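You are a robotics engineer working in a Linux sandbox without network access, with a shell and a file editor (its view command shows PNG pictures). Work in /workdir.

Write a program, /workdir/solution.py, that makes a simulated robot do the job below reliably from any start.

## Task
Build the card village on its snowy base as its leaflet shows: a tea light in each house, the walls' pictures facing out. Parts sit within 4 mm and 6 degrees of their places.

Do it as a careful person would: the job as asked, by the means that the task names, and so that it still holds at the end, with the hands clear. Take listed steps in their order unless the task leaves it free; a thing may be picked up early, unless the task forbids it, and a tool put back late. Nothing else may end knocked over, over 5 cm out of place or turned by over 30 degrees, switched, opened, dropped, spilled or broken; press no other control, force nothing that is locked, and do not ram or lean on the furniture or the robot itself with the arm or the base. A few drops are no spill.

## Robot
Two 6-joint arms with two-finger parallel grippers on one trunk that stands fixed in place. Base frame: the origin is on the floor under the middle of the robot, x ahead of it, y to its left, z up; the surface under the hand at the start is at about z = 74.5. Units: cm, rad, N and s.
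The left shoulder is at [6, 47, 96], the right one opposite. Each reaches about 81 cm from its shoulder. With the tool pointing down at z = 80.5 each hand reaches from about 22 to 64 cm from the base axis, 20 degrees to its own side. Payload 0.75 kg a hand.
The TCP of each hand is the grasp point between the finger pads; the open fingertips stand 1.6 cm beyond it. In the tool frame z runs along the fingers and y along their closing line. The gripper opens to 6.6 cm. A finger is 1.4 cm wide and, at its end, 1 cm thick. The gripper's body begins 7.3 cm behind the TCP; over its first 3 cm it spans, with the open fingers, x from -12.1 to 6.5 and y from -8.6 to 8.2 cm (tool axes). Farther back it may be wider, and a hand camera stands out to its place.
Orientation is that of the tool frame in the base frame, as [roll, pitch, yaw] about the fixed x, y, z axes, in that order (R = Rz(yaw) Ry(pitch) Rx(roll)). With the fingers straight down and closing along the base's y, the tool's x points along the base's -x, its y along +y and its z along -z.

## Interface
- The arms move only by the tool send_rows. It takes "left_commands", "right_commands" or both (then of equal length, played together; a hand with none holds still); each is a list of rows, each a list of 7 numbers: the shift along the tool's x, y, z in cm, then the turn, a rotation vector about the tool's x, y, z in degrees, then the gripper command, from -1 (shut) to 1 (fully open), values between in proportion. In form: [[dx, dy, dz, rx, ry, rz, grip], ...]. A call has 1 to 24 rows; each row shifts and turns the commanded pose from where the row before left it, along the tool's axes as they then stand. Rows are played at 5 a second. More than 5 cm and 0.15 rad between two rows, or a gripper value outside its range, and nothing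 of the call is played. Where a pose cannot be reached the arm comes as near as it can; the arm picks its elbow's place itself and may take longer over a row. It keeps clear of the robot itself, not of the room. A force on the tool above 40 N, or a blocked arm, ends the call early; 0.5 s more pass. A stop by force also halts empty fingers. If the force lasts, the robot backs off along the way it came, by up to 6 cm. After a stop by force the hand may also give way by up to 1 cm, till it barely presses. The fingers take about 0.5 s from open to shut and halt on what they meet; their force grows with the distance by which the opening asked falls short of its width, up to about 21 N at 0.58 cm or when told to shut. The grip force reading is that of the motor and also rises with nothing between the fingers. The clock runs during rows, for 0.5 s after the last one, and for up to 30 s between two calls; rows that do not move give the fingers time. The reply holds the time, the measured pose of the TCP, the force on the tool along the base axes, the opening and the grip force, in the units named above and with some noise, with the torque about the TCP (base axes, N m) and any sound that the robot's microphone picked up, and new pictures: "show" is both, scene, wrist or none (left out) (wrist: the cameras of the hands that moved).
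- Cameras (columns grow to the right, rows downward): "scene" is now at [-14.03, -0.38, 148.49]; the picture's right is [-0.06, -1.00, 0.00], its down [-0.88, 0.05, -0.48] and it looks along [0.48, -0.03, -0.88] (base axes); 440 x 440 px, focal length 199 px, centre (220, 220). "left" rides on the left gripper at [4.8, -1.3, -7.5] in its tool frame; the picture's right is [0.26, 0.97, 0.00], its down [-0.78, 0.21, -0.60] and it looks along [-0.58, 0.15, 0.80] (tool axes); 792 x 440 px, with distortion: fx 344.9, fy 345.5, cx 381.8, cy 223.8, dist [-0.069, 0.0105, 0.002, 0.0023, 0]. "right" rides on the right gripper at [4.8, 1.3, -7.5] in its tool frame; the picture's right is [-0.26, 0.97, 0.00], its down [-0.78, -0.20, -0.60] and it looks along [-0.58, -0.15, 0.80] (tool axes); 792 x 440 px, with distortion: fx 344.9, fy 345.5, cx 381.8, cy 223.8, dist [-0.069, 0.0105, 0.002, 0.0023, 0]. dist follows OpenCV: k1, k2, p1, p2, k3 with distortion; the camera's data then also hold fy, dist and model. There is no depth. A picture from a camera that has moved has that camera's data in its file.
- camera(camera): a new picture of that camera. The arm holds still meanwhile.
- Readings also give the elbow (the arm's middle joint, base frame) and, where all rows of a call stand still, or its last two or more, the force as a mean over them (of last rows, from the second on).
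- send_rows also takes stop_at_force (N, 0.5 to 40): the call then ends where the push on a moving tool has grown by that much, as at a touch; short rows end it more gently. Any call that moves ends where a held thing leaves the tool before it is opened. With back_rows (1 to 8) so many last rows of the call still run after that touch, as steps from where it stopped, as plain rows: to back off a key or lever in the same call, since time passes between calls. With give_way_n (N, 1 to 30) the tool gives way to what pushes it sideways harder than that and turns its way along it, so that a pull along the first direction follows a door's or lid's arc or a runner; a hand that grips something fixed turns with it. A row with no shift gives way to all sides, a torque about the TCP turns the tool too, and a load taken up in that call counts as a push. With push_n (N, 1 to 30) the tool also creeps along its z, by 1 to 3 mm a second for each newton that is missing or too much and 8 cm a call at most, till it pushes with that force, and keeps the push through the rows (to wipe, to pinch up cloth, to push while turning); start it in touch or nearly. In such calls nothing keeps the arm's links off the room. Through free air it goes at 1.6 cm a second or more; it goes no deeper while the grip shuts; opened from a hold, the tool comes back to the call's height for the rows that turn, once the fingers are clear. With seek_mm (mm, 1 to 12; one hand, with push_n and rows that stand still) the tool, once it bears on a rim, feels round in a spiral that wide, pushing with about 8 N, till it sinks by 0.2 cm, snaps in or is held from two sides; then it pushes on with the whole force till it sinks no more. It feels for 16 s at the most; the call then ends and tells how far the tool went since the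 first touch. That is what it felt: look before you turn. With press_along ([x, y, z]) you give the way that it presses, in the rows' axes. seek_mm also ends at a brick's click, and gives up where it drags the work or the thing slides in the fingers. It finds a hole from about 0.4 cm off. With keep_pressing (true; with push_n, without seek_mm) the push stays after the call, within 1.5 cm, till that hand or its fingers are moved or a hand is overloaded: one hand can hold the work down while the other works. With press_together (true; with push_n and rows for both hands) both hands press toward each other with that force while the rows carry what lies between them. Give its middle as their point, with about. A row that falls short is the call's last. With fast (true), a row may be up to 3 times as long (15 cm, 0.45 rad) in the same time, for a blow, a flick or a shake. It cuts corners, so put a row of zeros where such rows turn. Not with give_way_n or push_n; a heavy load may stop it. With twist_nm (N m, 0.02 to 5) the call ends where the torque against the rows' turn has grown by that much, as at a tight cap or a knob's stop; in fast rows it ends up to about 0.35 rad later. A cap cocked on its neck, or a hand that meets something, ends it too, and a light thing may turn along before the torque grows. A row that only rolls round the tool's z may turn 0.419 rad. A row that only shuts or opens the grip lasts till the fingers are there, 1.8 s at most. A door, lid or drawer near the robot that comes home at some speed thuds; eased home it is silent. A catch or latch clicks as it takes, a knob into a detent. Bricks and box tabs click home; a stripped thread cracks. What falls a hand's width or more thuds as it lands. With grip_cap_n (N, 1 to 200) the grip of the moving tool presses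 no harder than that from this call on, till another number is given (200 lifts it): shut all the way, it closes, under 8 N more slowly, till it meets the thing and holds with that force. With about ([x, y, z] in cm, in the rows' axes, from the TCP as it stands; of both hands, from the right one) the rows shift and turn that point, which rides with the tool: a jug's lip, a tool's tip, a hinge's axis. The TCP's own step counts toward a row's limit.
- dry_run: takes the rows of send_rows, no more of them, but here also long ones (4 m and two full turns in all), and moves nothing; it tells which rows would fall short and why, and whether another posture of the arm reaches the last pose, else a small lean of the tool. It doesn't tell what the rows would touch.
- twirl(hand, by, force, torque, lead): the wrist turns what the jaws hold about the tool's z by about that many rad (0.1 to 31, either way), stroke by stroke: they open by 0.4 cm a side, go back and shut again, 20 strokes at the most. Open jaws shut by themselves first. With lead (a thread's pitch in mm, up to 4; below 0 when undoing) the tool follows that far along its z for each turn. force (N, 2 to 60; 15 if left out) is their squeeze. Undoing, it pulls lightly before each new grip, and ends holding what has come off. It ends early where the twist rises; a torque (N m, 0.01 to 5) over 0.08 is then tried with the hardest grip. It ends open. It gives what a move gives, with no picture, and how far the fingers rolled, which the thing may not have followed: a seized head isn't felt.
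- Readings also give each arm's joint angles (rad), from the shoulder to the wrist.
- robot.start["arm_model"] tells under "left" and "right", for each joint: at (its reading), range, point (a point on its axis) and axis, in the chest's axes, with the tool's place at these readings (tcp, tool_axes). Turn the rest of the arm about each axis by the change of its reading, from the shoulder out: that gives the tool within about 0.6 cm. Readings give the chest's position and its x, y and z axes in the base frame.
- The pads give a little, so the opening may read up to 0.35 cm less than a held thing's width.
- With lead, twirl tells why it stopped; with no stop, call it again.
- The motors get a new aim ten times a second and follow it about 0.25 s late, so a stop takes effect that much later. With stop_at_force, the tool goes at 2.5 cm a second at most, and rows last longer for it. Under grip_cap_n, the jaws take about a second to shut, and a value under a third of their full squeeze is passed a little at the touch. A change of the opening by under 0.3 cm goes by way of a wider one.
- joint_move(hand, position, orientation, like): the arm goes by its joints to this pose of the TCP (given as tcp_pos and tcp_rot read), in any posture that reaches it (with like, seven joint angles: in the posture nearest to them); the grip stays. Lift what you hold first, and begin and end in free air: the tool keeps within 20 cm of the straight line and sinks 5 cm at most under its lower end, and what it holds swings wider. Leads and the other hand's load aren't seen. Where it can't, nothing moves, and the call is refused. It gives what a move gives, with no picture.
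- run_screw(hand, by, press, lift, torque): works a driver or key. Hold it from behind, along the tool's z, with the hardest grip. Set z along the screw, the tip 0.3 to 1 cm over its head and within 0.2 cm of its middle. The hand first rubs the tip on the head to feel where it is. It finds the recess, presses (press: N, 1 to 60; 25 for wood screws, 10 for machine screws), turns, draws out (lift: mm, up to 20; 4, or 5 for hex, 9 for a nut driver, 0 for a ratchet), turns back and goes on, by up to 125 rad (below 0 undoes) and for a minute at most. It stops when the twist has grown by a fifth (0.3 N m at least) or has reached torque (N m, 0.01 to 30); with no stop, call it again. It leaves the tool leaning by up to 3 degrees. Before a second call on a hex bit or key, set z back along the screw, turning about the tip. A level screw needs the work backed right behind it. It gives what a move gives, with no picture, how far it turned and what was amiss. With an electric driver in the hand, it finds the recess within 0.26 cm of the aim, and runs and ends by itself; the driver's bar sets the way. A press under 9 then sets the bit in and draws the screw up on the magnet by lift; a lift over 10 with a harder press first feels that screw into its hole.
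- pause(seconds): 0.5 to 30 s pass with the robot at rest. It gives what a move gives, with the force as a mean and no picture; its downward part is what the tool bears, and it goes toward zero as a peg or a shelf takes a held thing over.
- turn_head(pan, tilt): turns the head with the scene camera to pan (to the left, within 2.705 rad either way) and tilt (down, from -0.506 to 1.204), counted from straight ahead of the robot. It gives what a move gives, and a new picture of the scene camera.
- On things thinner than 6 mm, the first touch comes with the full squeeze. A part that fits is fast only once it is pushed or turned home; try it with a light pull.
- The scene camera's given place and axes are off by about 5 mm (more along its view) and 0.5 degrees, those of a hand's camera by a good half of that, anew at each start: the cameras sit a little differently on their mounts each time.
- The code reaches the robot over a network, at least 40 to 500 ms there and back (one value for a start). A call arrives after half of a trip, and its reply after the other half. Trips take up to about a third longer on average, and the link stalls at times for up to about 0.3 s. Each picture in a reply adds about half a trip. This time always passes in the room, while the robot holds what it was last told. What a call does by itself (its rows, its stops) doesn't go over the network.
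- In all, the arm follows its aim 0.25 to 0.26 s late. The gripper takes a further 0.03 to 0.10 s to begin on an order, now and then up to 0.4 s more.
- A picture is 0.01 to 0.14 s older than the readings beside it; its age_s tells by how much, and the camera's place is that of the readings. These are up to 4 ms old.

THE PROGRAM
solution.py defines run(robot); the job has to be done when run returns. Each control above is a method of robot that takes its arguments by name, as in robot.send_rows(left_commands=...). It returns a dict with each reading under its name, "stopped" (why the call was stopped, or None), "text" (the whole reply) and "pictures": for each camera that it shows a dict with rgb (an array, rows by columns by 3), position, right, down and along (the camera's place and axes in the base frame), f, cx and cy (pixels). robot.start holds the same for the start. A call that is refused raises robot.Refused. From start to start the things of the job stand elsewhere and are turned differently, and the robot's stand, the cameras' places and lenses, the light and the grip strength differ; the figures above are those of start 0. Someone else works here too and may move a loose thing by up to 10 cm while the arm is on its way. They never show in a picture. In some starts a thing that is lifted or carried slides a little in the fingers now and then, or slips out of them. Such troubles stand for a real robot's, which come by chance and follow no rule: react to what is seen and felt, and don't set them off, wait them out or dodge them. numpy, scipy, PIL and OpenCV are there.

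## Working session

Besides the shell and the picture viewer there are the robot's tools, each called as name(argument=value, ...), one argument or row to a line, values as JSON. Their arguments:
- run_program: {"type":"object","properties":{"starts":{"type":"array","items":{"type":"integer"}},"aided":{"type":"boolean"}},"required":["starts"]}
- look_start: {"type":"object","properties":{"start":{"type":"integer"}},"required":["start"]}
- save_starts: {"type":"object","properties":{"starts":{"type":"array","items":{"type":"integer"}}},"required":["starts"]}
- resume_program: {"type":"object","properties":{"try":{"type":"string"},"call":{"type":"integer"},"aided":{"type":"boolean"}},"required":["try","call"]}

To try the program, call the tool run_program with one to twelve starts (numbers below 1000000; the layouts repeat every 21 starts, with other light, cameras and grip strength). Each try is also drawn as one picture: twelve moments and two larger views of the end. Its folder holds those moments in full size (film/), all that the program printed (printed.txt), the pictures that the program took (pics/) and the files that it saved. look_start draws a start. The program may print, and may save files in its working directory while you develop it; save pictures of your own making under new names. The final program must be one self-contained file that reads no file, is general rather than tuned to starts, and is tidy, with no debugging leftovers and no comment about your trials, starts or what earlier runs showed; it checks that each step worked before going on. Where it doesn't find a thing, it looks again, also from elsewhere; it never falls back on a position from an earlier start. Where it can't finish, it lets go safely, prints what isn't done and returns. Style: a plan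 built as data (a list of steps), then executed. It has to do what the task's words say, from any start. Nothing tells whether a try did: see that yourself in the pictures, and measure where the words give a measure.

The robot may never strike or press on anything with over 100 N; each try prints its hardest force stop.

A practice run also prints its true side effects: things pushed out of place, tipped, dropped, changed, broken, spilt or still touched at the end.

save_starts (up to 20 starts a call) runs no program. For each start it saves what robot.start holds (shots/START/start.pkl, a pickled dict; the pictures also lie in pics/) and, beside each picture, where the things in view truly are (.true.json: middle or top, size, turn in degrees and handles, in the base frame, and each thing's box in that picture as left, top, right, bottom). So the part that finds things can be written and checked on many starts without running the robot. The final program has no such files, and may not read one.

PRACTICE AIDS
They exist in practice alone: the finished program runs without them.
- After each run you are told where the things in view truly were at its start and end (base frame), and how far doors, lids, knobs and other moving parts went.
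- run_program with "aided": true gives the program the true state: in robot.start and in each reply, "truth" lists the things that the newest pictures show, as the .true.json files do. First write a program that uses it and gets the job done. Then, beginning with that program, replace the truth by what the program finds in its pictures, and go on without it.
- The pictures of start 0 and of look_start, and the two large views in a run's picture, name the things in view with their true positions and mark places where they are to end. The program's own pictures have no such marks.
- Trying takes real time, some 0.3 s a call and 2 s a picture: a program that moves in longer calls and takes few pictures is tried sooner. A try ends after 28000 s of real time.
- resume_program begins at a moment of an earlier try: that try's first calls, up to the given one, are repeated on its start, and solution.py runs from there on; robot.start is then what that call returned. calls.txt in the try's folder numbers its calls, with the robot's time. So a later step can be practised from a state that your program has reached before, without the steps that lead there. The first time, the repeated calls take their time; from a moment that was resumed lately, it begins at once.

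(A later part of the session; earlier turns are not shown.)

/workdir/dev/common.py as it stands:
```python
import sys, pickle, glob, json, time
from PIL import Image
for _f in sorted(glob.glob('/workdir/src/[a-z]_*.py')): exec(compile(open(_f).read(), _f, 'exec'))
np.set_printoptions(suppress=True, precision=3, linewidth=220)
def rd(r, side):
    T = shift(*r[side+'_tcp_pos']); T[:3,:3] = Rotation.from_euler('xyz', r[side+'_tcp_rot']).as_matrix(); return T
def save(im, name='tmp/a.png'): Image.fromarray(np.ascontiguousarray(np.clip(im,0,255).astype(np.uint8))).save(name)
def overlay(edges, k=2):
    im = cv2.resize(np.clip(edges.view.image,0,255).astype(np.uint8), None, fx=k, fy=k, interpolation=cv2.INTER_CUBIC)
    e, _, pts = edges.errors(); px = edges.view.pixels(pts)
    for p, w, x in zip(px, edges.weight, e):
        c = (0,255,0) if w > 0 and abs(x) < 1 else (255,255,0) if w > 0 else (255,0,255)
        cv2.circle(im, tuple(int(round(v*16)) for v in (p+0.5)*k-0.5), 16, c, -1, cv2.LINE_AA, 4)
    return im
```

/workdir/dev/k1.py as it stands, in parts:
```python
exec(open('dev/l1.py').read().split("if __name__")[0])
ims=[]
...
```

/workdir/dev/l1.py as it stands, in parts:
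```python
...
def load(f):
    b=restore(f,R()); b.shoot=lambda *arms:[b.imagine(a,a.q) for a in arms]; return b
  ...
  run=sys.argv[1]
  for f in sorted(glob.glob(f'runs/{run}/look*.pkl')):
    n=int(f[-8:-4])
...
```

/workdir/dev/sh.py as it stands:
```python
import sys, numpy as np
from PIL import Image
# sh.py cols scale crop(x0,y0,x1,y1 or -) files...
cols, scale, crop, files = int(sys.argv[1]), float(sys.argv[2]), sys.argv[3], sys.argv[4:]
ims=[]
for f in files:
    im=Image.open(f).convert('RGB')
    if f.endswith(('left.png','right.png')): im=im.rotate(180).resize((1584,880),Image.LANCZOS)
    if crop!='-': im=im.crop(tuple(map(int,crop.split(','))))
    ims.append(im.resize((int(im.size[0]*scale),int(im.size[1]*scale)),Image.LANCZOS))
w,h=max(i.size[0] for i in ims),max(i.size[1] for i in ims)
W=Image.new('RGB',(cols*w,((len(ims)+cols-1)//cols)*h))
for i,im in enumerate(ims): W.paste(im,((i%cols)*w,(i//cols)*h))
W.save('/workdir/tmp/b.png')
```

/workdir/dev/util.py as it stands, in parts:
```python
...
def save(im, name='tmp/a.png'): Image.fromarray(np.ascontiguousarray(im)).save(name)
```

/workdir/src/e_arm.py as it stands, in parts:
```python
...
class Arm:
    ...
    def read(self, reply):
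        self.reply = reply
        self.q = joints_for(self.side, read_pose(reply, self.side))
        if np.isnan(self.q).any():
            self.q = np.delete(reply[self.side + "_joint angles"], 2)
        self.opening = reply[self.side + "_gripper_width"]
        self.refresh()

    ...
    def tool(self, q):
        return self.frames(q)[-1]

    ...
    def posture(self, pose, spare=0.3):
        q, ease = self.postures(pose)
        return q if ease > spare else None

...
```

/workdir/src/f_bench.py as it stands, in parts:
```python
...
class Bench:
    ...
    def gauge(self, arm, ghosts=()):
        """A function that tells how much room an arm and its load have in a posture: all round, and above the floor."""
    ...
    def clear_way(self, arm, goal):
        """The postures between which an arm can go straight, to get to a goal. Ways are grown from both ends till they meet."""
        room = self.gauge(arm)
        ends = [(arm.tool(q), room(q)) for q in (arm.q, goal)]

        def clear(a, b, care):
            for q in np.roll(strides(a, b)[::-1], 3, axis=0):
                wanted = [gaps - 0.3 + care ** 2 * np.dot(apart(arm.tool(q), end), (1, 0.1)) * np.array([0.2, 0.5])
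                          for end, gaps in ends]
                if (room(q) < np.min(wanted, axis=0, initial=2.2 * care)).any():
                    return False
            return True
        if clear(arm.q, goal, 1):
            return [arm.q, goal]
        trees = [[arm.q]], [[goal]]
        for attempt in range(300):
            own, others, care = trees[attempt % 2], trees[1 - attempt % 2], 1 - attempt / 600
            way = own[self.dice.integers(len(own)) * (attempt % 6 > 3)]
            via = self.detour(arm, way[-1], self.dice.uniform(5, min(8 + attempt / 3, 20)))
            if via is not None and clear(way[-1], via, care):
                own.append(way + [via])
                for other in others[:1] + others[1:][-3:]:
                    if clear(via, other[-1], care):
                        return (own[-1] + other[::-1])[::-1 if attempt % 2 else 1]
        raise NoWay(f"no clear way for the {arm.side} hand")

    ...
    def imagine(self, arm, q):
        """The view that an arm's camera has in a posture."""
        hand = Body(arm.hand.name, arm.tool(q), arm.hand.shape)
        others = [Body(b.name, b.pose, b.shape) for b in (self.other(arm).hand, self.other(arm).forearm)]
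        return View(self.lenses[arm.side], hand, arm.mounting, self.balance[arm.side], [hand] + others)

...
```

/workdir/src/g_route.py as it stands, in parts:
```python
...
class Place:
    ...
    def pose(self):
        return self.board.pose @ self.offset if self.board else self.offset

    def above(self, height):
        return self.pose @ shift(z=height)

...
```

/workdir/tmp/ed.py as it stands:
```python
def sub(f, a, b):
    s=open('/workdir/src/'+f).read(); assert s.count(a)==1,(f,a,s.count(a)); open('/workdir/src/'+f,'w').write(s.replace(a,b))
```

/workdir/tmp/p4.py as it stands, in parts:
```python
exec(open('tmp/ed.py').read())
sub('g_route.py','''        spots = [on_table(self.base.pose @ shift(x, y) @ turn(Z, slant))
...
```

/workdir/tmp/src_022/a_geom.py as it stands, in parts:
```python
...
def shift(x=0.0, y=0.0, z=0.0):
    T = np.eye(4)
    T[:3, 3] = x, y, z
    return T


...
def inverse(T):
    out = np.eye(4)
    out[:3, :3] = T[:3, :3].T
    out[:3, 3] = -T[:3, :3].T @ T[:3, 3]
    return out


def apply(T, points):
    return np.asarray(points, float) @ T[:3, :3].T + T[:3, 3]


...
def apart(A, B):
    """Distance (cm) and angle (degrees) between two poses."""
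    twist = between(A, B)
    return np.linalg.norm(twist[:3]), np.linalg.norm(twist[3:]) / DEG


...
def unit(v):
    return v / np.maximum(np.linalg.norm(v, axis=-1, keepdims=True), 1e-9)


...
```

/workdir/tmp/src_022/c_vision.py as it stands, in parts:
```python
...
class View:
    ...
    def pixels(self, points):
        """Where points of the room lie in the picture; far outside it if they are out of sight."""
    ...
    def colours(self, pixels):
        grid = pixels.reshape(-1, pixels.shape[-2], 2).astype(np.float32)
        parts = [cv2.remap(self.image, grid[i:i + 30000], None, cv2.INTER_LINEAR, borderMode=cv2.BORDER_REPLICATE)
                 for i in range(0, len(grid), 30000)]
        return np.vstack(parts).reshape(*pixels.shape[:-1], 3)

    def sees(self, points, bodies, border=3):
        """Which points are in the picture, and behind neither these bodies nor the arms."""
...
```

```bash
cd /workdir; grep -v ' leans \| candidate ' runs/023_start113/notes.txt | awk '$1>=20 && $1<=125' | cut -c1-200; echo; grep -v ' leans \| candidate ' runs/023_start120/notes.txt | awk '$1>=440 && $1<=520' | cut -c1-200; echo;  grep -v ' leans \| candidate ' runs/023_start116/notes.txt | awk '$1>=130 && $1<=200' | cut -c1-200
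```

```text
20 calibrate left 578 696 [0.64 0.37]
20 misfit 0.05
24 calibrate left 589 747 [0.52 0.74]
24 misfit 0.14
30 calibrate left 615 693 [0.22 0.27]
30 misfit 0.15
34 calibrate left 571 684 [0.08 0.23]
34 misfit 0.16
38 calibrate left 684 742 [0.20 0.14]
38 misfit 0.16
42 leans
46 leans
50 leans
58 calibrate right 515 585 [0.36 1.78]
58 misfit 0.00
63 calibrate right 659 727 [0.52 0.68]
63 misfit 0.07
68 calibrate right 563 649 [0.30 0.33]
68 misfit 0.11
73 calibrate right 571 719 [0.16 0.13]
73 misfit 0.11
79 calibrate right 575 725 [0.24 0.21]
79 misfit 0.15
84 calibrate right 549 650 [0.09 0.26]
84 misfit 0.15
88 leans
92 leans
98 leans
101 schedule ['light:1.5', 'light:1.5']
101 LEG light left [-0.28 0.00 -2.33 0.00 15.00 0.00]
106 doubted roof 1 109
106 leans
106 before light [45 48] 6.60
106 TROUBLE the roof is not where it was
111 leans
111 found roof [5.20 1.03 0.00 0.00 -0.00 -0.81]
111 schedule ['light:1.5', 'light:1.5']
111 LEG light left [-0.28 0.00 -2.33 0.00 15.00 0.00]
116 leans
116 before light [45 48] 6.60
119 shut 3.59 [0.17 -0.04 0.05 -0.04 0.10 0.49]
120 lifted [0.26 -0.10 0.12 -0.28 -0.26 -0.40] 0.02

440 before blue window [41 42] 3.60
442 shut 0.23 [0.10 -0.07 0.10 0.18 -0.12 0.02]
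443 lifted [-0.19 -0.21 -0.16 -0.40 0.21 -0.08] 0.30
450 load [37 40] [152 188] 0.20
450 hover [-0.02 0.04 -0.17 0.04 0.30 0.17] hold [0.04 0.00 0.12 -0.13 0.02 0.07]
451 way [-0.11 0.09 -0.01 0.15 0.37 0.12] 0.11
452 way [-0.12 0.08 -0.16 0.14 0.38 0.18] 0.06
453 load [31 40] [169 188] 0.20
454 way [-0.14 0.10 -0.11 0.22 0.43 -0.03] 0.10
455 settled 0.71 [0.05 -0.04 1.00 0.02 -0.07 0.08]
456 plunged [-0.12 0.03 0.48 0.32 0.31 0.10] 0.11
457 sunk [-0.07 0.06 -0.03 0.55 0.30 0.00] 0.08
458 load [31 39] [155 179] 0.20
458 in [-0.05 0.03 0.01 0.39 0.13 -0.02]
458 down [-0.05 0.03 0.01 0.39 0.13 -0.02] 0.07
465 pinched blue window 0 0.93 [-0.03 -0.09 -0.08 -0.04 -0.14 -0.07] 0.59
468 placed [220 258] [-0.04 0.01 -0.03 -0.12 -0.04 0.00]
468 DONE blue window
468 LEG red window left [-0.00 0.00 -4.60 0.00 0.00 0.00]
476 before red window [24 24] 3.60
478 shut 0.19 [0.05 -0.09 -0.00 0.06 0.05 0.04]
479 lifted [-0.01 -0.10 0.11 -0.07 -0.08 0.16] 0.16
486 doubted roof 3 174
486 load [19 23] [113 122] 0.19
486 hover [-0.01 0.09 -0.09 0.27 -0.13 -0.26] hold [0.08 0.02 -0.01 -0.00 -0.23 -0.04]
487 way [-0.11 -0.13 0.10 -0.13 0.20 0.19] 0.11
488 way [-0.00 -0.07 0.20 -0.13 -0.11 -0.24] 0.20
489 load [19 23] [104 118] 0.19
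490 way [0.04 0.07 0.07 0.24 0.09 -0.03] 0.14
491 settled 0.27 [0.14 -0.09 1.30 -0.11 0.05 0.27]
492 plunged [0.07 0.01 0.58 0.41 0.26 0.26] 0.09
493 sunk [-0.01 0.01 -0.02 0.84 0.70 0.13] 0.09
494 load [20 24] [54 82] 0.19
494 in [0.01 0.01 -0.02 1.02 0.69 0.12]
494 down [0.01 0.01 -0.02 1.02 0.69 0.12] 0.08
499 pinched red window 0 0.80 [-0.13 0.08 -0.09 -0.95 0.47 -0.35] 0.56
502 placed [118 141] [0.03 -0.01 -0.04 0.11 0.01 -0.03]
502 DONE red window
508 found roof [2.07 5.51 -0.00 0.00 0.00 -3.89]
511 examined red gable [99 114]
511 LEG red window right [-1.50 0.00 -4.60 0.00 30.00 0.00]

135 leans
135 load [44 46] [40 44] 3.61
135 hover [-0.09 -0.07 0.15 -0.27 0.65 -0.07] hold [0.03 -0.01 0.06 -0.10 0.21 -0.00]
136 way [0.01 -0.10 -0.10 -0.02 0.04 -0.09] 0.03
139 settled 0.59 [-0.03 -0.07 0.65 -0.08 0.16 -0.25]
140 plunged [0.18 0.04 0.04 0.15 -0.24 -0.26] 0.18
141 sunk [0.17 0.03 0.03 0.10 -0.24 -0.24] 0.27
142 leans
142 load [42 46] [42 46] 3.61
142 in [0.15 0.04 0.04 0.16 -0.45 -0.26]
142 down [0.15 0.04 0.04 0.16 -0.45 -0.26] 0.26
145 leans
145 placed [87 96] [0.12 -0.00 0.05 0.24 0.04 0.00]
145 DONE red light
145 LEG light right [1.04 0.00 -3.36 0.00 -60.00 0.00]
154 doubted light 2 48
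154 leans
154 resight light 2 48 34 [-0.36 0.25 -0.40 0.22 0.02 1.09]
155 leans
155 before light [32 48] 3.80
158 shut 0.75 [0.01 0.03 0.14 -0.20 0.30 -0.35]
159 lifted [-0.03 -0.09 -0.29 0.02 0.31 0.09] 0.23
166 leans
166 load [0 0] [36 38] 0.74
166 hover [0.75 0.02 0.03 1.76 -1.10 0.22] hold [0.49 0.10 -0.03 1.93 -0.89 -0.00]
167 way [0.01 -0.08 -0.19 -0.01 0.17 -0.02] 0.10
172 settled 0.73 [0.11 0.09 0.80 -0.25 0.08 0.37]
173 plunged [-0.13 -0.06 0.09 -0.87 0.56 0.26] 0.24
174 sunk [-0.07 -0.06 0.06 -0.74 0.39 0.28] 0.40
175 leans
175 load [2 10] [37 38] 0.74
175 in [-0.04 -0.08 0.07 0.01 -1.14 0.29]
175 down [-0.04 -0.08 0.07 0.01 -1.14 0.29] 0.39
178 leans
178 placed [80 96] [-0.05 -0.02 0.07 0.34 -0.16 -0.00]
178 DONE blue light
178 schedule ['blue door:1.0', 'red door:1.0', 'red gable:1.1', 'blue gable:2.4']
178 LEG blue door left [-0.00 0.00 -8.50 0.00 -5.00 0.00]
189 leans
189 before blue door [37 38] 3.60
192 shut 0.22 [-0.07 -0.05 0.14 0.05 -0.19 0.21]
193 lifted [0.12 0.08 -0.10 -0.03 -0.07 -0.22] 0.31
200 leans
200 load [27 28] [179 206] 0.22
200 hover [-0.03 0.01 -0.01 0.48 -0.15 -0.23] hold [-0.10 -0.01 0.28 0.12 -0.30 0.18]
```

```bash
cd /workdir; ls runs/023_start112/film | head -20; cat runs/023_start112/printed.txt; ls runs/023_start112/o06[2-6]*; python dev/sh.py 2 0.5 - runs/023_start112/o0634_0.jpg runs/023_start112/o0652_0.jpg runs/023_start112/o0652_1.jpg runs/023_start112/o0662_1.jpg
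```

```text
00_0s.png
01_56s.png
02_110s.png
03_225s.png
04_392s.png
05_605s.png
06_877s.png
07_1095s.png
08_1367s.png
09_1773s.png
10_2191s.png
11_2658s.png
Setback: no clear way for the right hand.
Setback: no clear way for the right hand.
The village is built.
calls 926 real 3395 pic 387 move 2192 cpu 456 MB 292
runs/023_start112/o0624_0.jpg
runs/023_start112/o0624_1.jpg
runs/023_start112/o0634_0.jpg
runs/023_start112/o0652_0.jpg
runs/023_start112/o0652_1.jpg
runs/023_start112/o0659_0.jpg
runs/023_start112/o0659_1.jpg
runs/023_start112/o0662_0.jpg
runs/023_start112/o0662_1.jpg
```

View /workdir/runs/023_start112/film.png

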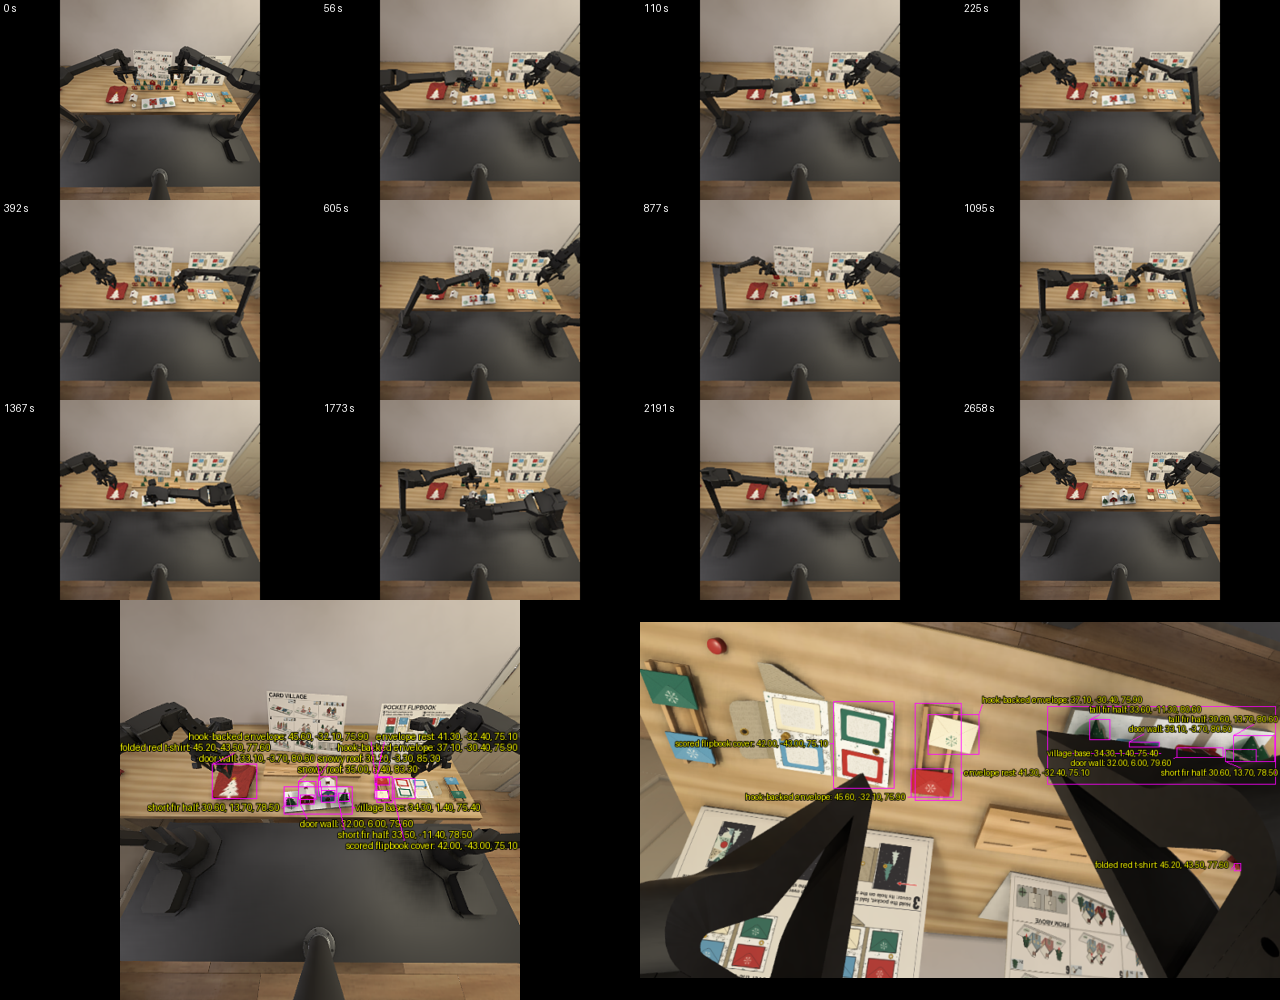

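View /workdir/tmp/b.png

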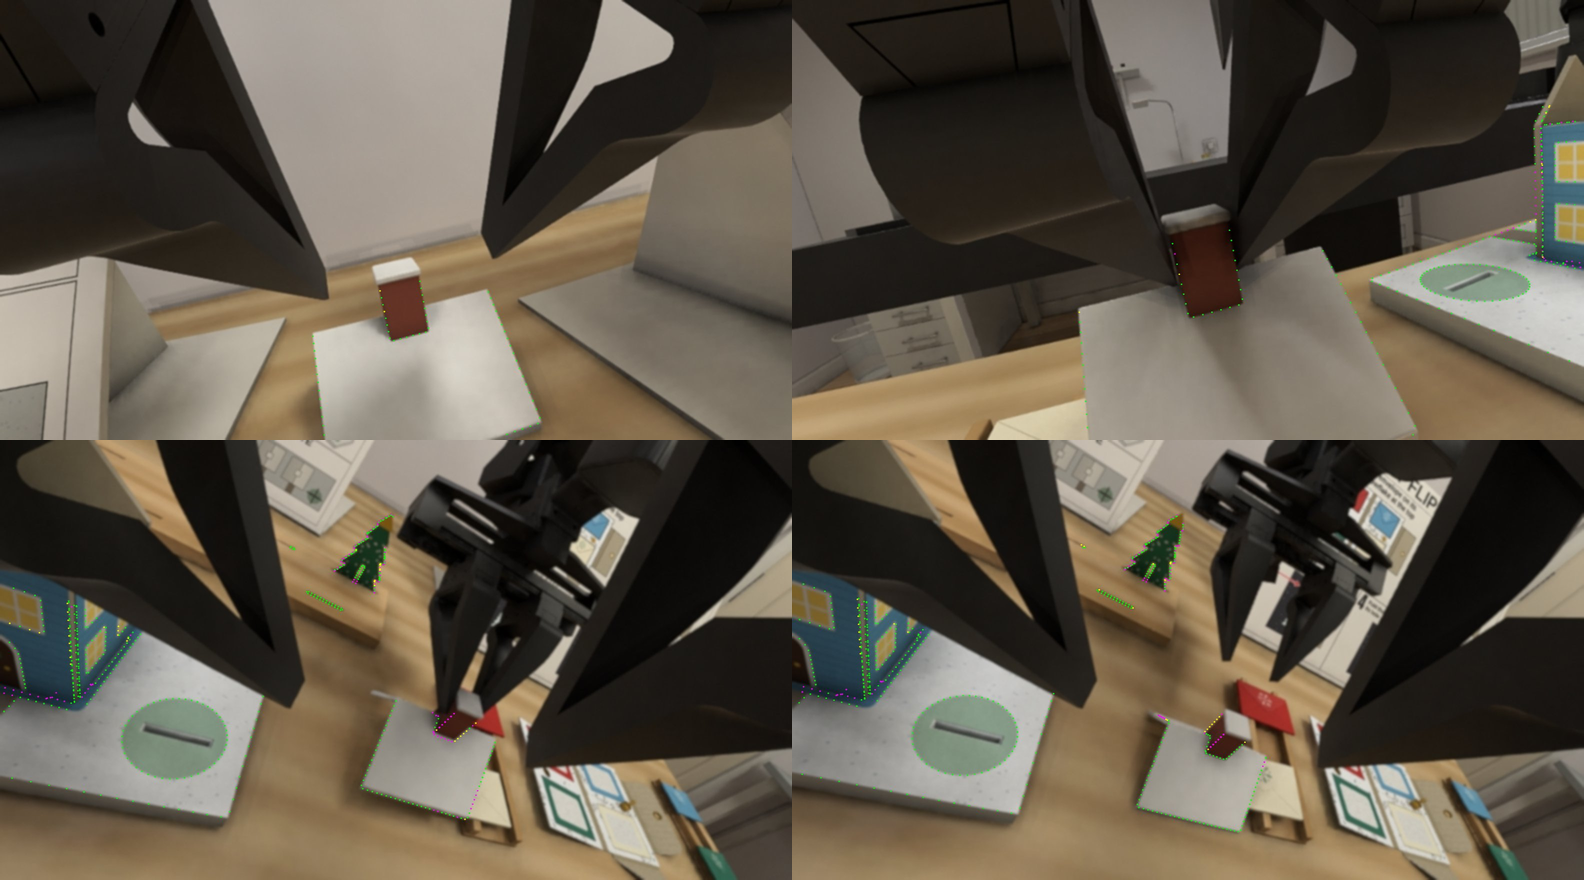

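```bash
cd /workdir; ls runs/023_start112/o06[6-9]*; python dev/sh.py 2 0.5 - runs/023_start112/o0672_0.jpg runs/023_start112/o0686_0.jpg runs/023_start112/o0686_1.jpg runs/023_start112/o0659_1.jpg; cat dev/dry2.py dev/fake.py | head -120
```

```text
runs/023_start112/o0662_0.jpg
runs/023_start112/o0662_1.jpg
runs/023_start112/o0672_0.jpg
runs/023_start112/o0686_0.jpg
runs/023_start112/o0686_1.jpg
runs/023_start112/o0688_0.jpg
runs/023_start112/o0688_1.jpg
runs/023_start112/o0692_0.jpg
runs/023_start112/o0692_1.jpg
runs/023_start112/o0697_0.jpg
# whole build on the kinematic stand-in, from a kept survey
import os,sys; os.chdir('/workdir')
exec(open('dev/fake.py').read()); exec(open('dev/harness.py').read())
F=Fake(0); S=Spy(F); b=restore(f'runs/{sys.argv[1]}/survey.pkl',S); b.__class__=Foreman
b.rack_home=b.rack.pose; b.mishaps=[]; b.doubted=[]; b.trusted=[]; b.floor=LOW
r=Relief()
for v in b.views: r.carve(v,[p for p in b.parts if p.place.board])
b.clutter=r.surface(b.things); b.views=[]; b.litter=r.points[~r.bare(b.things),0]
for p in b.parts: p.job=None
for a in b.arms: a.lead*=0; F.T[a.side]=read_pose(a.reply,a.side)
sighted=lambda *a: True
def _look(s,*a):
    for c in s.slotted: c.sure=True
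    return []
Bench.look=_look; belied=lambda *a: False; Arm.wriggle=lambda s: None; Surveyor.find=lambda *a,**k: True
_j=Arm.jaws
def jaws(s,o):
    if o==0: F.w[s.side]=B[0]; s.grip=B[0]; s.play([s.aim])
    else: _j(s,o)
Arm.jaws=jaws; B=[0]; _g=Builder.grasp
def grasp(s,part,arm,grip,place): B[0]=grip.width-0.07; _g(s,part,arm,grip,place)
Builder.grasp=grasp
os.makedirs('tmp/d'+sys.argv[1],exist_ok=True); os.chdir('tmp/d'+sys.argv[1]); print(b.work(PLAN)); b.withdraw(); dump(b)
# kinematic stand-in, to catch plain errors before a try
exec(open('dev/layouts.py').read().split("if __name__=='__main__':\n    ims")[0])
class Fake:
    Refused=RuntimeError
    def __init__(s,n):
        s.start=pickle.load(open(f'shots/{n}/start.pkl','rb')); s.start['truth']=truth(n); s.T={k:rd(s.start,k) for k in SIGN}; s.w=dict.fromkeys(SIGN,6.6); s.o={}
    def reply(s):
        r=dict(s.start); r['text']=''; r['stopped']=None
        for k in SIGN: r[k+'_tcp_pos']=s.T[k][:3,3].tolist(); r[k+'_tcp_rot']=Rotation.from_matrix(s.T[k][:3,:3]).as_euler('xyz').tolist(); r[k+'_gripper_width']=s.w[k]
        return r
    def joint_move(s,**k): return s.reply()
    def camera(s,**k): return s.reply()
    def turn_head(s,**k): return s.reply()
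    def send_rows(s,**k):
        for side in SIGN:
            for row in k.get(side+'_commands',[]):
                assert np.linalg.norm(row[:3])<5 and np.linalg.norm(row[3:6])<8.59, row
                s.T[side]=s.T[side]@step(np.array(row[:6])*spread(1,1)); s.w[side]=(row[6]+1)*3.3 if row[6]>-1 else s.w[side]-1.35*s.o.get(side,1); s.o[side]=row[6]>-1
        return s.reply()
```

View /workdir/tmp/b.png

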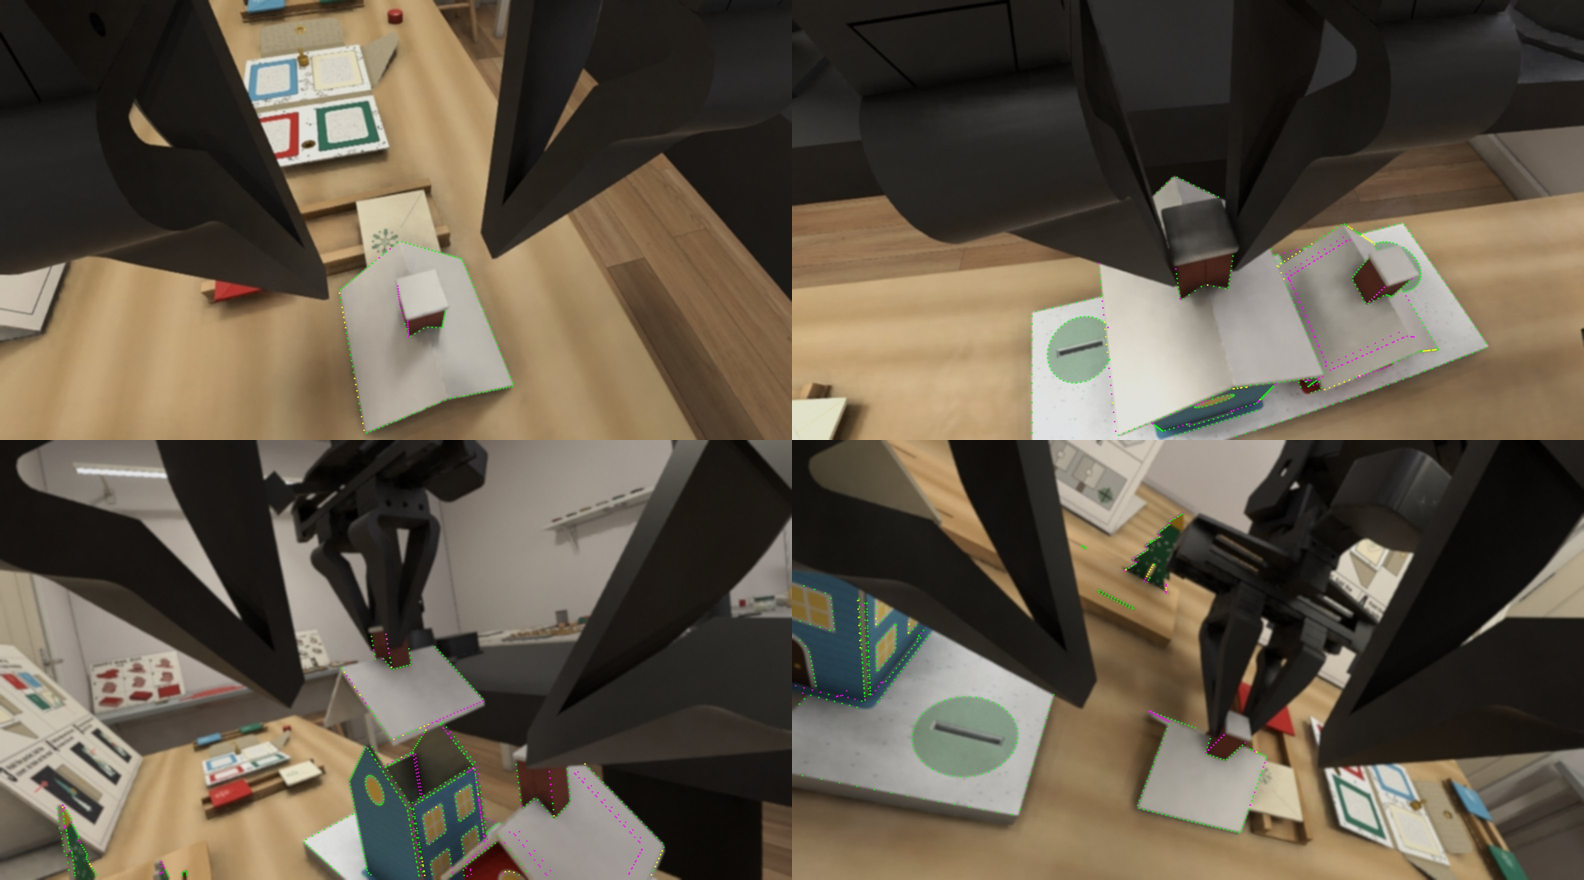

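```bash
cd /workdir; cat dev/k1.py; cat > dev/k2.py <<'EOF'
# rectified views of a spot over time: RUN x y z half n0 n1
exec(open('dev/l1.py').read().split("if __name__")[0])
run=sys.argv[1]; x,y,z,h=map(float,sys.argv[2:6]); n0,n1=map(int,sys.argv[6:8]); tiles=[]
g=np.stack(np.meshgrid(np.linspace(x+h,x-h,200),np.linspace(y+h,y-h,200),[z],indexing='ij'),-1)[:,:,0]
for f in sorted(glob.glob(f'runs/{run}/look*.pkl')):
    n=int(f[-8:-4])
    if not n0<=n<=n1: continue
    b=load(f)
    for a in b.shot:
        v=b.imagine(a,a.q)
        if v.sees(g[::40,::40].reshape(-1,3),[]).mean()>0.75 and (v.pose[2,3]-z)/np.linalg.norm(v.pose[:3,3]-(x,y,z))>0.4:
            im=np.clip(v.colours(v.pixels(g)),0,255).astype(np.uint8).copy(); cv2.putText(im,f'{n}{a.side[0]}',(2,14),0,0.5,(255,255,0),1); tiles.append(im)
tiles=tiles[:40]
while len(tiles)%8: tiles.append(tiles[0]*0)
Image.fromarray(np.vstack([np.hstack(tiles[i:i+8]) for i in range(0,len(tiles),8)])).save('tmp/b.png')
EOF
python dev/k2.py 023_start112 39 -31 76 9 0 1000
```

```text
exec(open('dev/l1.py').read().split("if __name__")[0])
ims=[]
for f in sorted(glob.glob('runs/023_start114/look0[6789]*.pkl')):
    n=int(f[-8:-4])
    if n<630: continue
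    b=load(f); v=b.imagine(b.shot[0],b.shot[0].q)
    c=np.array([30.5,-12.7,TABLE+0.3])
    if not v.sees(c[None],b.parts,40)[0]: continue
    g=np.stack(np.meshgrid(np.arange(-10,10,0.05),np.arange(-10,10,0.05),[0],indexing='ij'),-1)[:,:,0]+c
    im=v.colours(v.pixels(g)); ims.append(im)
    print(n,b.shot[0].side,np.linalg.norm(v.pose[:3,3]-c).round(),im[180:220,180:220].mean((0,1)),im[100:300,20:60].mean((0,1)),tint(im[180:220,180:220].mean((0,1))),tint(im[100:300,20:60].mean((0,1))))
    if len(ims)==4: break
save(np.hstack(ims),'tmp/b.png'); print(tint(np.array(WOOD)),tint(np.array(KRAFT)))
```

View /workdir/tmp/b.png

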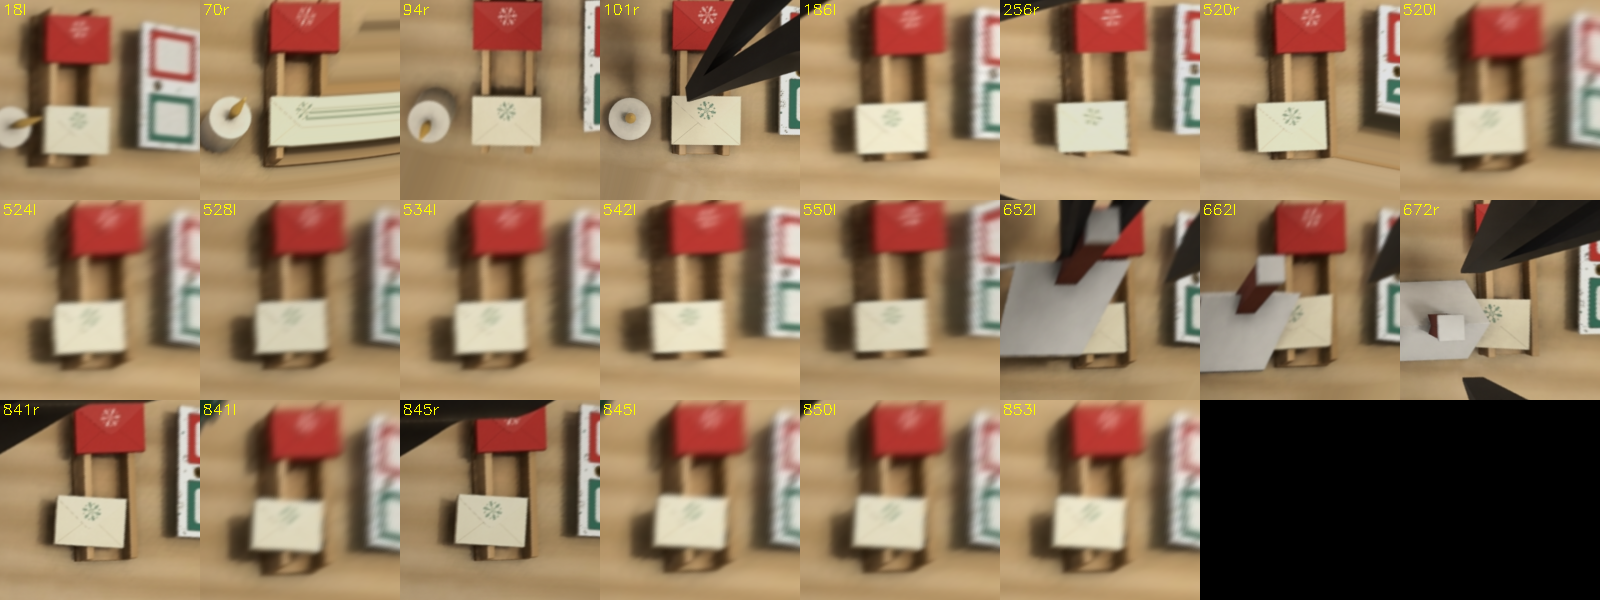

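```bash
cd /workdir; cat > dev/k3.py <<'EOF'
exec(open('dev/l1.py').read().split("if __name__")[0])
b=load('runs/023_start112/trouble0641.pkl'); b.__class__=Foreman
arm=b.arms[1]; part=arm.held
room=b.gauge(arm); print('now',room(arm.q),arm.hand.pose[:3,3],arm.q)
for s in (1,2,3,5,8,12):
    for d in (Z,-X,unit(Z-X),-arm.hand.pose[:3,2]):
        q=arm.posture(shift(*(s*d))@arm.hand.pose,0.2); print(s,d,None if q is None else room(q),end=' | ')
    print()
place=b.errand[-1]; goal=arm.posture(place.above(place.stops[0])@inverse(arm.hold),0.15); print(goal,room(goal),arm.tool(goal)[:3,3])
ok=0
for i in range(10):
    t=time.time()
    try: w=b.clear_way(arm,goal); print(len(w),round(time.time()-t,1))
    except NoWay: print('no',round(time.time()-t,1))
import matplotlib; matplotlib.use('Agg'); import matplotlib.pyplot as plt
f,a=plt.subplots(1,2,figsize=(14,7)); c=b.clutter
a[0].scatter(c[:,1],c[:,0],c=c[:,2],s=12); 
for o in (arm.hand,part,b.base,b.rack,arm.forearm):
    p=apply(o.pose,o.shape.dots); a[0].plot(p[:,1],p[:,0],'.',ms=2); a[1].plot(p[:,1],p[:,2],'.',ms=2)
a[1].scatter(c[:,1],c[:,2],c=c[:,0],s=12); [x.set_aspect(1) for x in a]; plt.savefig('tmp/b.png')
EOF
python dev/k3.py
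```

```text
now [ 0.76 -2.94] [ 71.2  -21.2   82.41] [ 0.49  1.04  0.85 -0.65  0.63  0.92]
1 [0. 0. 1.] [ 0.04 -1.94] | 1 [-1. -0. -0.] [ 0.78 -2.94] | 1 [-0.71  0.    0.71] [ 0.08 -2.24] | 1 [-0.7   0.04  0.72] [ 0.06 -2.23] | 
2 [0. 0. 1.] [-0.25 -0.94] | 2 [-1. -0. -0.] [ 0.67 -2.94] | 2 [-0.71  0.    0.71] [ 0.09 -1.53] | 2 [-0.7   0.04  0.72] [ 0.06 -1.51] | 
3 [0. 0. 1.] [-0.26  0.06] | 3 [-1. -0. -0.] [ 0.31 -2.94] | 3 [-0.71  0.    0.71] [ 0.1  -0.82] | 3 [-0.7   0.04  0.72] [ 0.06 -0.8 ] | 
5 [0. 0. 1.] [-0.31  2.06] | 5 [-1. -0. -0.] [-0.12 -2.94] | 5 [-0.71  0.    0.71] [0.74 0.59] | 5 [-0.7   0.04  0.72] [0.74 0.63] | 
8 [0. 0. 1.] [-0.76  5.06] | 8 [-1. -0. -0.] [ 0.2  -2.94] | 8 [-0.71  0.    0.71] [1.68 2.71] | 8 [-0.7   0.04  0.72] [1.68 2.78] | 
12 [0. 0. 1.] [-1.01  9.06] | 12 [-1. -0. -0.] [-0.11 -2.94] | 12 [-0.71  0.    0.71] [2.5  5.54] | 12 [-0.7   0.04  0.72] [2.5  5.64] | 
[ 0.75  0.38  1.71  0.93  0.76 -1.55] [2.5  7.43] [36.31 -3.97 92.7 ]
no 8.8
no 8.8
no 7.8
no 6.9
no 7.1
no 5.7
no 5.9
no 6.6
no 5.7
no 6.8Traceback (most recent call last):
  File "/workdir/dev/k3.py", line 15, in <module>
    import matplotlib; matplotlib.use('Agg'); import matplotlib.pyplot as plt
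    ^^^^^^^^^^^^^^^^^
ModuleNotFoundError: No module named 'matplotlib'
```

```bash
cd /workdir; cp -r src tmp/src_023; cat tmp/ed.py; cat dev/common.py; cat > tmp/p1.py <<'EOF'
exec(open('tmp/ed.py').read())
sub('src/f_bench.py','''        ends = [(arm.tool(q), room(q)) for q in (arm.q, goal)]
''','''        ends = [(arm.tool(q), room(q) - 0.3) for q in (arm.q, goal)]
''')
sub('src/f_bench.py','''                wanted = [gaps - 0.3 + care ** 2 * np.dot(apart(arm.tool(q), end), (1, 0.1)) * np.array([0.2, 0.5])
                          for end, gaps in ends]
''','''                wanted = [np.minimum(gaps, care ** 3 * gaps) + np.dot(apart(arm.tool(q), end), (1, 0.1)) * care ** 3 * np.array([0.2, 0.5])
                          for end, gaps in ends]
''')
EOF
python tmp/p1.py; sed -i '/^import matplotlib/,$d' dev/k3.py; python dev/k3.py | tail -10
```

```text
def sub(f, a, b):
    s=open('/workdir/src/'+f).read(); assert s.count(a)==1,(f,a,s.count(a)); open('/workdir/src/'+f,'w').write(s.replace(a,b))
import sys, pickle, glob, json, time
from PIL import Image
for _f in sorted(glob.glob('/workdir/src/[a-z]_*.py')): exec(compile(open(_f).read(), _f, 'exec'))
np.set_printoptions(suppress=True, precision=3, linewidth=220)
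def rd(r, side):
    T = shift(*r[side+'_tcp_pos']); T[:3,:3] = Rotation.from_euler('xyz', r[side+'_tcp_rot']).as_matrix(); return T
def save(im, name='tmp/a.png'): Image.fromarray(np.ascontiguousarray(np.clip(im,0,255).astype(np.uint8))).save(name)
def overlay(edges, k=2):
    im = cv2.resize(np.clip(edges.view.image,0,255).astype(np.uint8), None, fx=k, fy=k, interpolation=cv2.INTER_CUBIC)
    e, _, pts = edges.errors(); px = edges.view.pixels(pts)
    for p, w, x in zip(px, edges.weight, e):
        c = (0,255,0) if w > 0 and abs(x) < 1 else (255,255,0) if w > 0 else (255,0,255)
        cv2.circle(im, tuple(int(round(v*16)) for v in (p+0.5)*k-0.5), 16, c, -1, cv2.LINE_AA, 4)
    return im
no 5.2
no 6.5
no 5.4
no 5.8
no 6.9
no 6.4
no 6.1
no 6.1
no 4.8
no 5.3Traceback (most recent call last):
  File "/workdir/tmp/p1.py", line 2, in <module>
    sub('src/f_bench.py','''        ends = [(arm.tool(q), room(q)) for q in (arm.q, goal)]
    ~~~^^^^^^^^^^^^^^^^^^^^^^^^^^^^^^^^^^^^^^^^^^^^^^^^^^^^^^^^^^^^^^^^^^^^^^^^^^^^^^^^^^^
    ''','''        ends = [(arm.tool(q), room(q) - 0.3) for q in (arm.q, goal)]
    ^^^^^^^^^^^^^^^^^^^^^^^^^^^^^^^^^^^^^^^^^^^^^^^^^^^^^^^^^^^^^^^^^^^^^^^^^^^
    ''')
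    ^^^^
  File "<string>", line 2, in sub
FileNotFoundError: [Errno 2] No such file or directory: '/workdir/src/src/f_bench.py'
```

```bash
cd /workdir; sed -i "s#'src/#'#" tmp/p1.py; python tmp/p1.py;  python dev/k3.py | tail -10
```

```text
5 4.3
3 3.6
4 3.9
6 4.1
5 3.6
5 3.8
3 3.5
3 3.7
4 3.9
6 3.4
```

```bash
cd /workdir; grep -v ' candidate ' runs/023_start114/notes.txt | awk '$1>=575 && $1<=680' | cut -c1-230; sed -n '615,640p' runs/023_start114/calls.txt | cut -c1-160
```

```text
578 leans red-window:-0.1 blue-window:0.1 red-door:5.5 red-window:0.1 blue-door:5.5 red-gable:5.5 blue-gable:5.4
578 before blue window [30 31] 3.60
580 shut 0.19 [0.01 0.01 0.03 -0.16 0.05 -0.24]
581 lifted [-0.03 0.01 -0.09 0.01 0.02 -0.05] 0.09
589 leans red-window:-0.5 blue-window:0.1 red-door:5.8 red-window:0.4 blue-door:5.6 red-gable:5.4 blue-gable:5.4
589 load [34 39] [69 110] 0.19
589 hover [0.11 0.14 -0.26 -0.41 -0.39 0.66] hold [0.10 0.01 0.04 -0.15 -0.14 0.42]
590 way [0.02 0.19 0.18 0.29 -0.38 0.15] 0.14
592 way [0.07 0.06 -0.14 0.22 -0.12 -0.03] 0.09
593 leans red-window:-0.5 blue-window:-0.2 red-door:5.8 red-window:0.6 blue-door:5.5 red-gable:5.4 blue-gable:5.4
593 load [21 37] [33 54] 0.19
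594 way [0.00 0.15 -0.00 0.27 -0.24 0.12] 0.19
594 settled 0.80 [0.00 0.15 1.25 0.27 -0.24 0.12]
595 plunged [-0.15 -0.10 0.62 0.11 0.34 0.08] 0.35
596 sunk [-0.00 -0.05 0.51 0.05 0.34 0.08] 0.64
597 wriggled [0.04 -0.05 -0.02 -0.08 0.35 0.44] 0.23
598 leans red-window:-0.5 blue-window:-0.2 red-door:5.8 red-window:0.7 blue-door:5.5 red-gable:5.4 blue-gable:5.4
598 load [15 29] [26 34] 0.22
598 in [0.08 -0.03 -0.02 0.08 0.33 0.61]
598 down [0.08 -0.03 -0.02 0.08 0.33 0.61] 0.24
600 pinched blue window 0 0.96 [-0.07 -0.09 0.08 -0.07 0.56 -0.49] 0.42
603 leans red-window:-0.5 blue-window:-0.2 red-door:5.8 red-window:0.5 blue-door:5.5 red-gable:5.4 blue-window:5.1 blue-gable:5.4?
603 placed [4 72] [-0.00 -0.02 -0.00 5.13 -0.00 -0.06]
603 resight blue window 4 72 82 [-0.26 0.06 -0.26 3.42 2.59 0.23]
603 TROUBLE the blue window sits askew
607 leans red-window:-0.5 blue-window:-0.2 red-door:5.4 red-window:0.5 blue-door:5.6 red-gable:5.5 blue-window:0.0 blue-gable:5.5
607 examined blue gable [134 156]
607 schedule ['blue window:1.0']
607 LEG blue window right [-0.00 0.00 -6.60 -0.00 -0.00 -180.00]
617 leans red-window:-0.5 blue-window:-0.2 red-door:5.4 red-window:0.6 blue-door:5.6 red-gable:5.4 blue-window:0.0 blue-gable:5.4
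617 before blue window [4 27] 3.60
619 shut 0.20 [0.14 -0.00 0.01 -0.03 0.34 -0.41]
620 lifted [-0.20 -0.15 -0.57 -0.16 0.12 0.11] 0.61
621 lifted [-0.26 -0.45 -0.83 -1.03 0.51 0.06] 0.90
622 lifted [0.16 -0.09 -0.04 -0.00 0.04 -0.29] 0.21
628 doubted base 374 2016
628 doubted roof 5 113
628 leans red-window:-0.5 blue-window:-0.2? red-door:5.4 red-window:0.6 blue-door:5.6? red-gable:5.4 blue-gable:5.4?
628 load [38 43] [28 60] 0.20
628 TROUBLE the base is not where it was
636 leans red-window:-0.5 blue-window:-0.2? red-door:5.4 red-window:0.6 blue-door:5.6? red-gable:5.4 blue-gable:5.4?
636 found base [3.30 0.01 -0.01 0.01 -0.00 -0.01]
643 leans red-window:-0.5 blue-window:5.4 red-door:5.7 red-window:0.3 blue-door:5.6? red-gable:5.4 blue-gable:5.4?
648 leans red-window:-0.5 blue-window:5.4 red-door:5.7 red-window:0.3 blue-door:5.6? red-gable:5.4 blue-gable:5.4?
656 leans red-window:-0.5 blue-window:5.4 red-door:5.7 red-window:0.4 blue-door:5.6? red-gable:5.4 blue-gable:5.4?
664 leans red-window:-0.5 blue-window:5.4 red-door:5.7 red-window:0.4 blue-door:5.6? red-gable:5.4 blue-gable:5.4?
672 leans red-window:-0.5 blue-window:5.4 red-door:5.7 red-window:0.4 blue-door:5.6? red-gable:5.4 blue-gable:-0.5
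672 TROUBLE the roof is not to be found
679 leans red-window:-0.5 blue-window:5.4 red-door:5.7 red-window:0.4 blue-door:5.6? red-gable:5.4 blue-gable:-0.5
615 1753.8 s send_rows
616 1756.3 s send_rows
617 1757.3 s send_rows
618 1761.3 s send_rows
619 1762.8 s send_rows
620 1764.9 s send_rows
621 1768.1 s send_rows
622 1769.8 s send_rows
623 1770.7 s joint_move
624 1773.7 s send_rows
625 1776.2 s joint_move
626 1782.0 s send_rows
627 1785.5 s send_rows
628 1786.4 s send_rows
629 1789.4 s joint_move
630 1795.3 s send_rows
631 1799.8 s send_rows
632 1801.1 s joint_move
633 1807.2 s send_rows
634 1812.8 s send_rows
635 1815.9 s send_rows
636 1816.9 s send_rows
637 1821.6 s joint_move
638 1827.3 s send_rows
639 1832.3 s send_rows
640 1833.6 s joint_move
```

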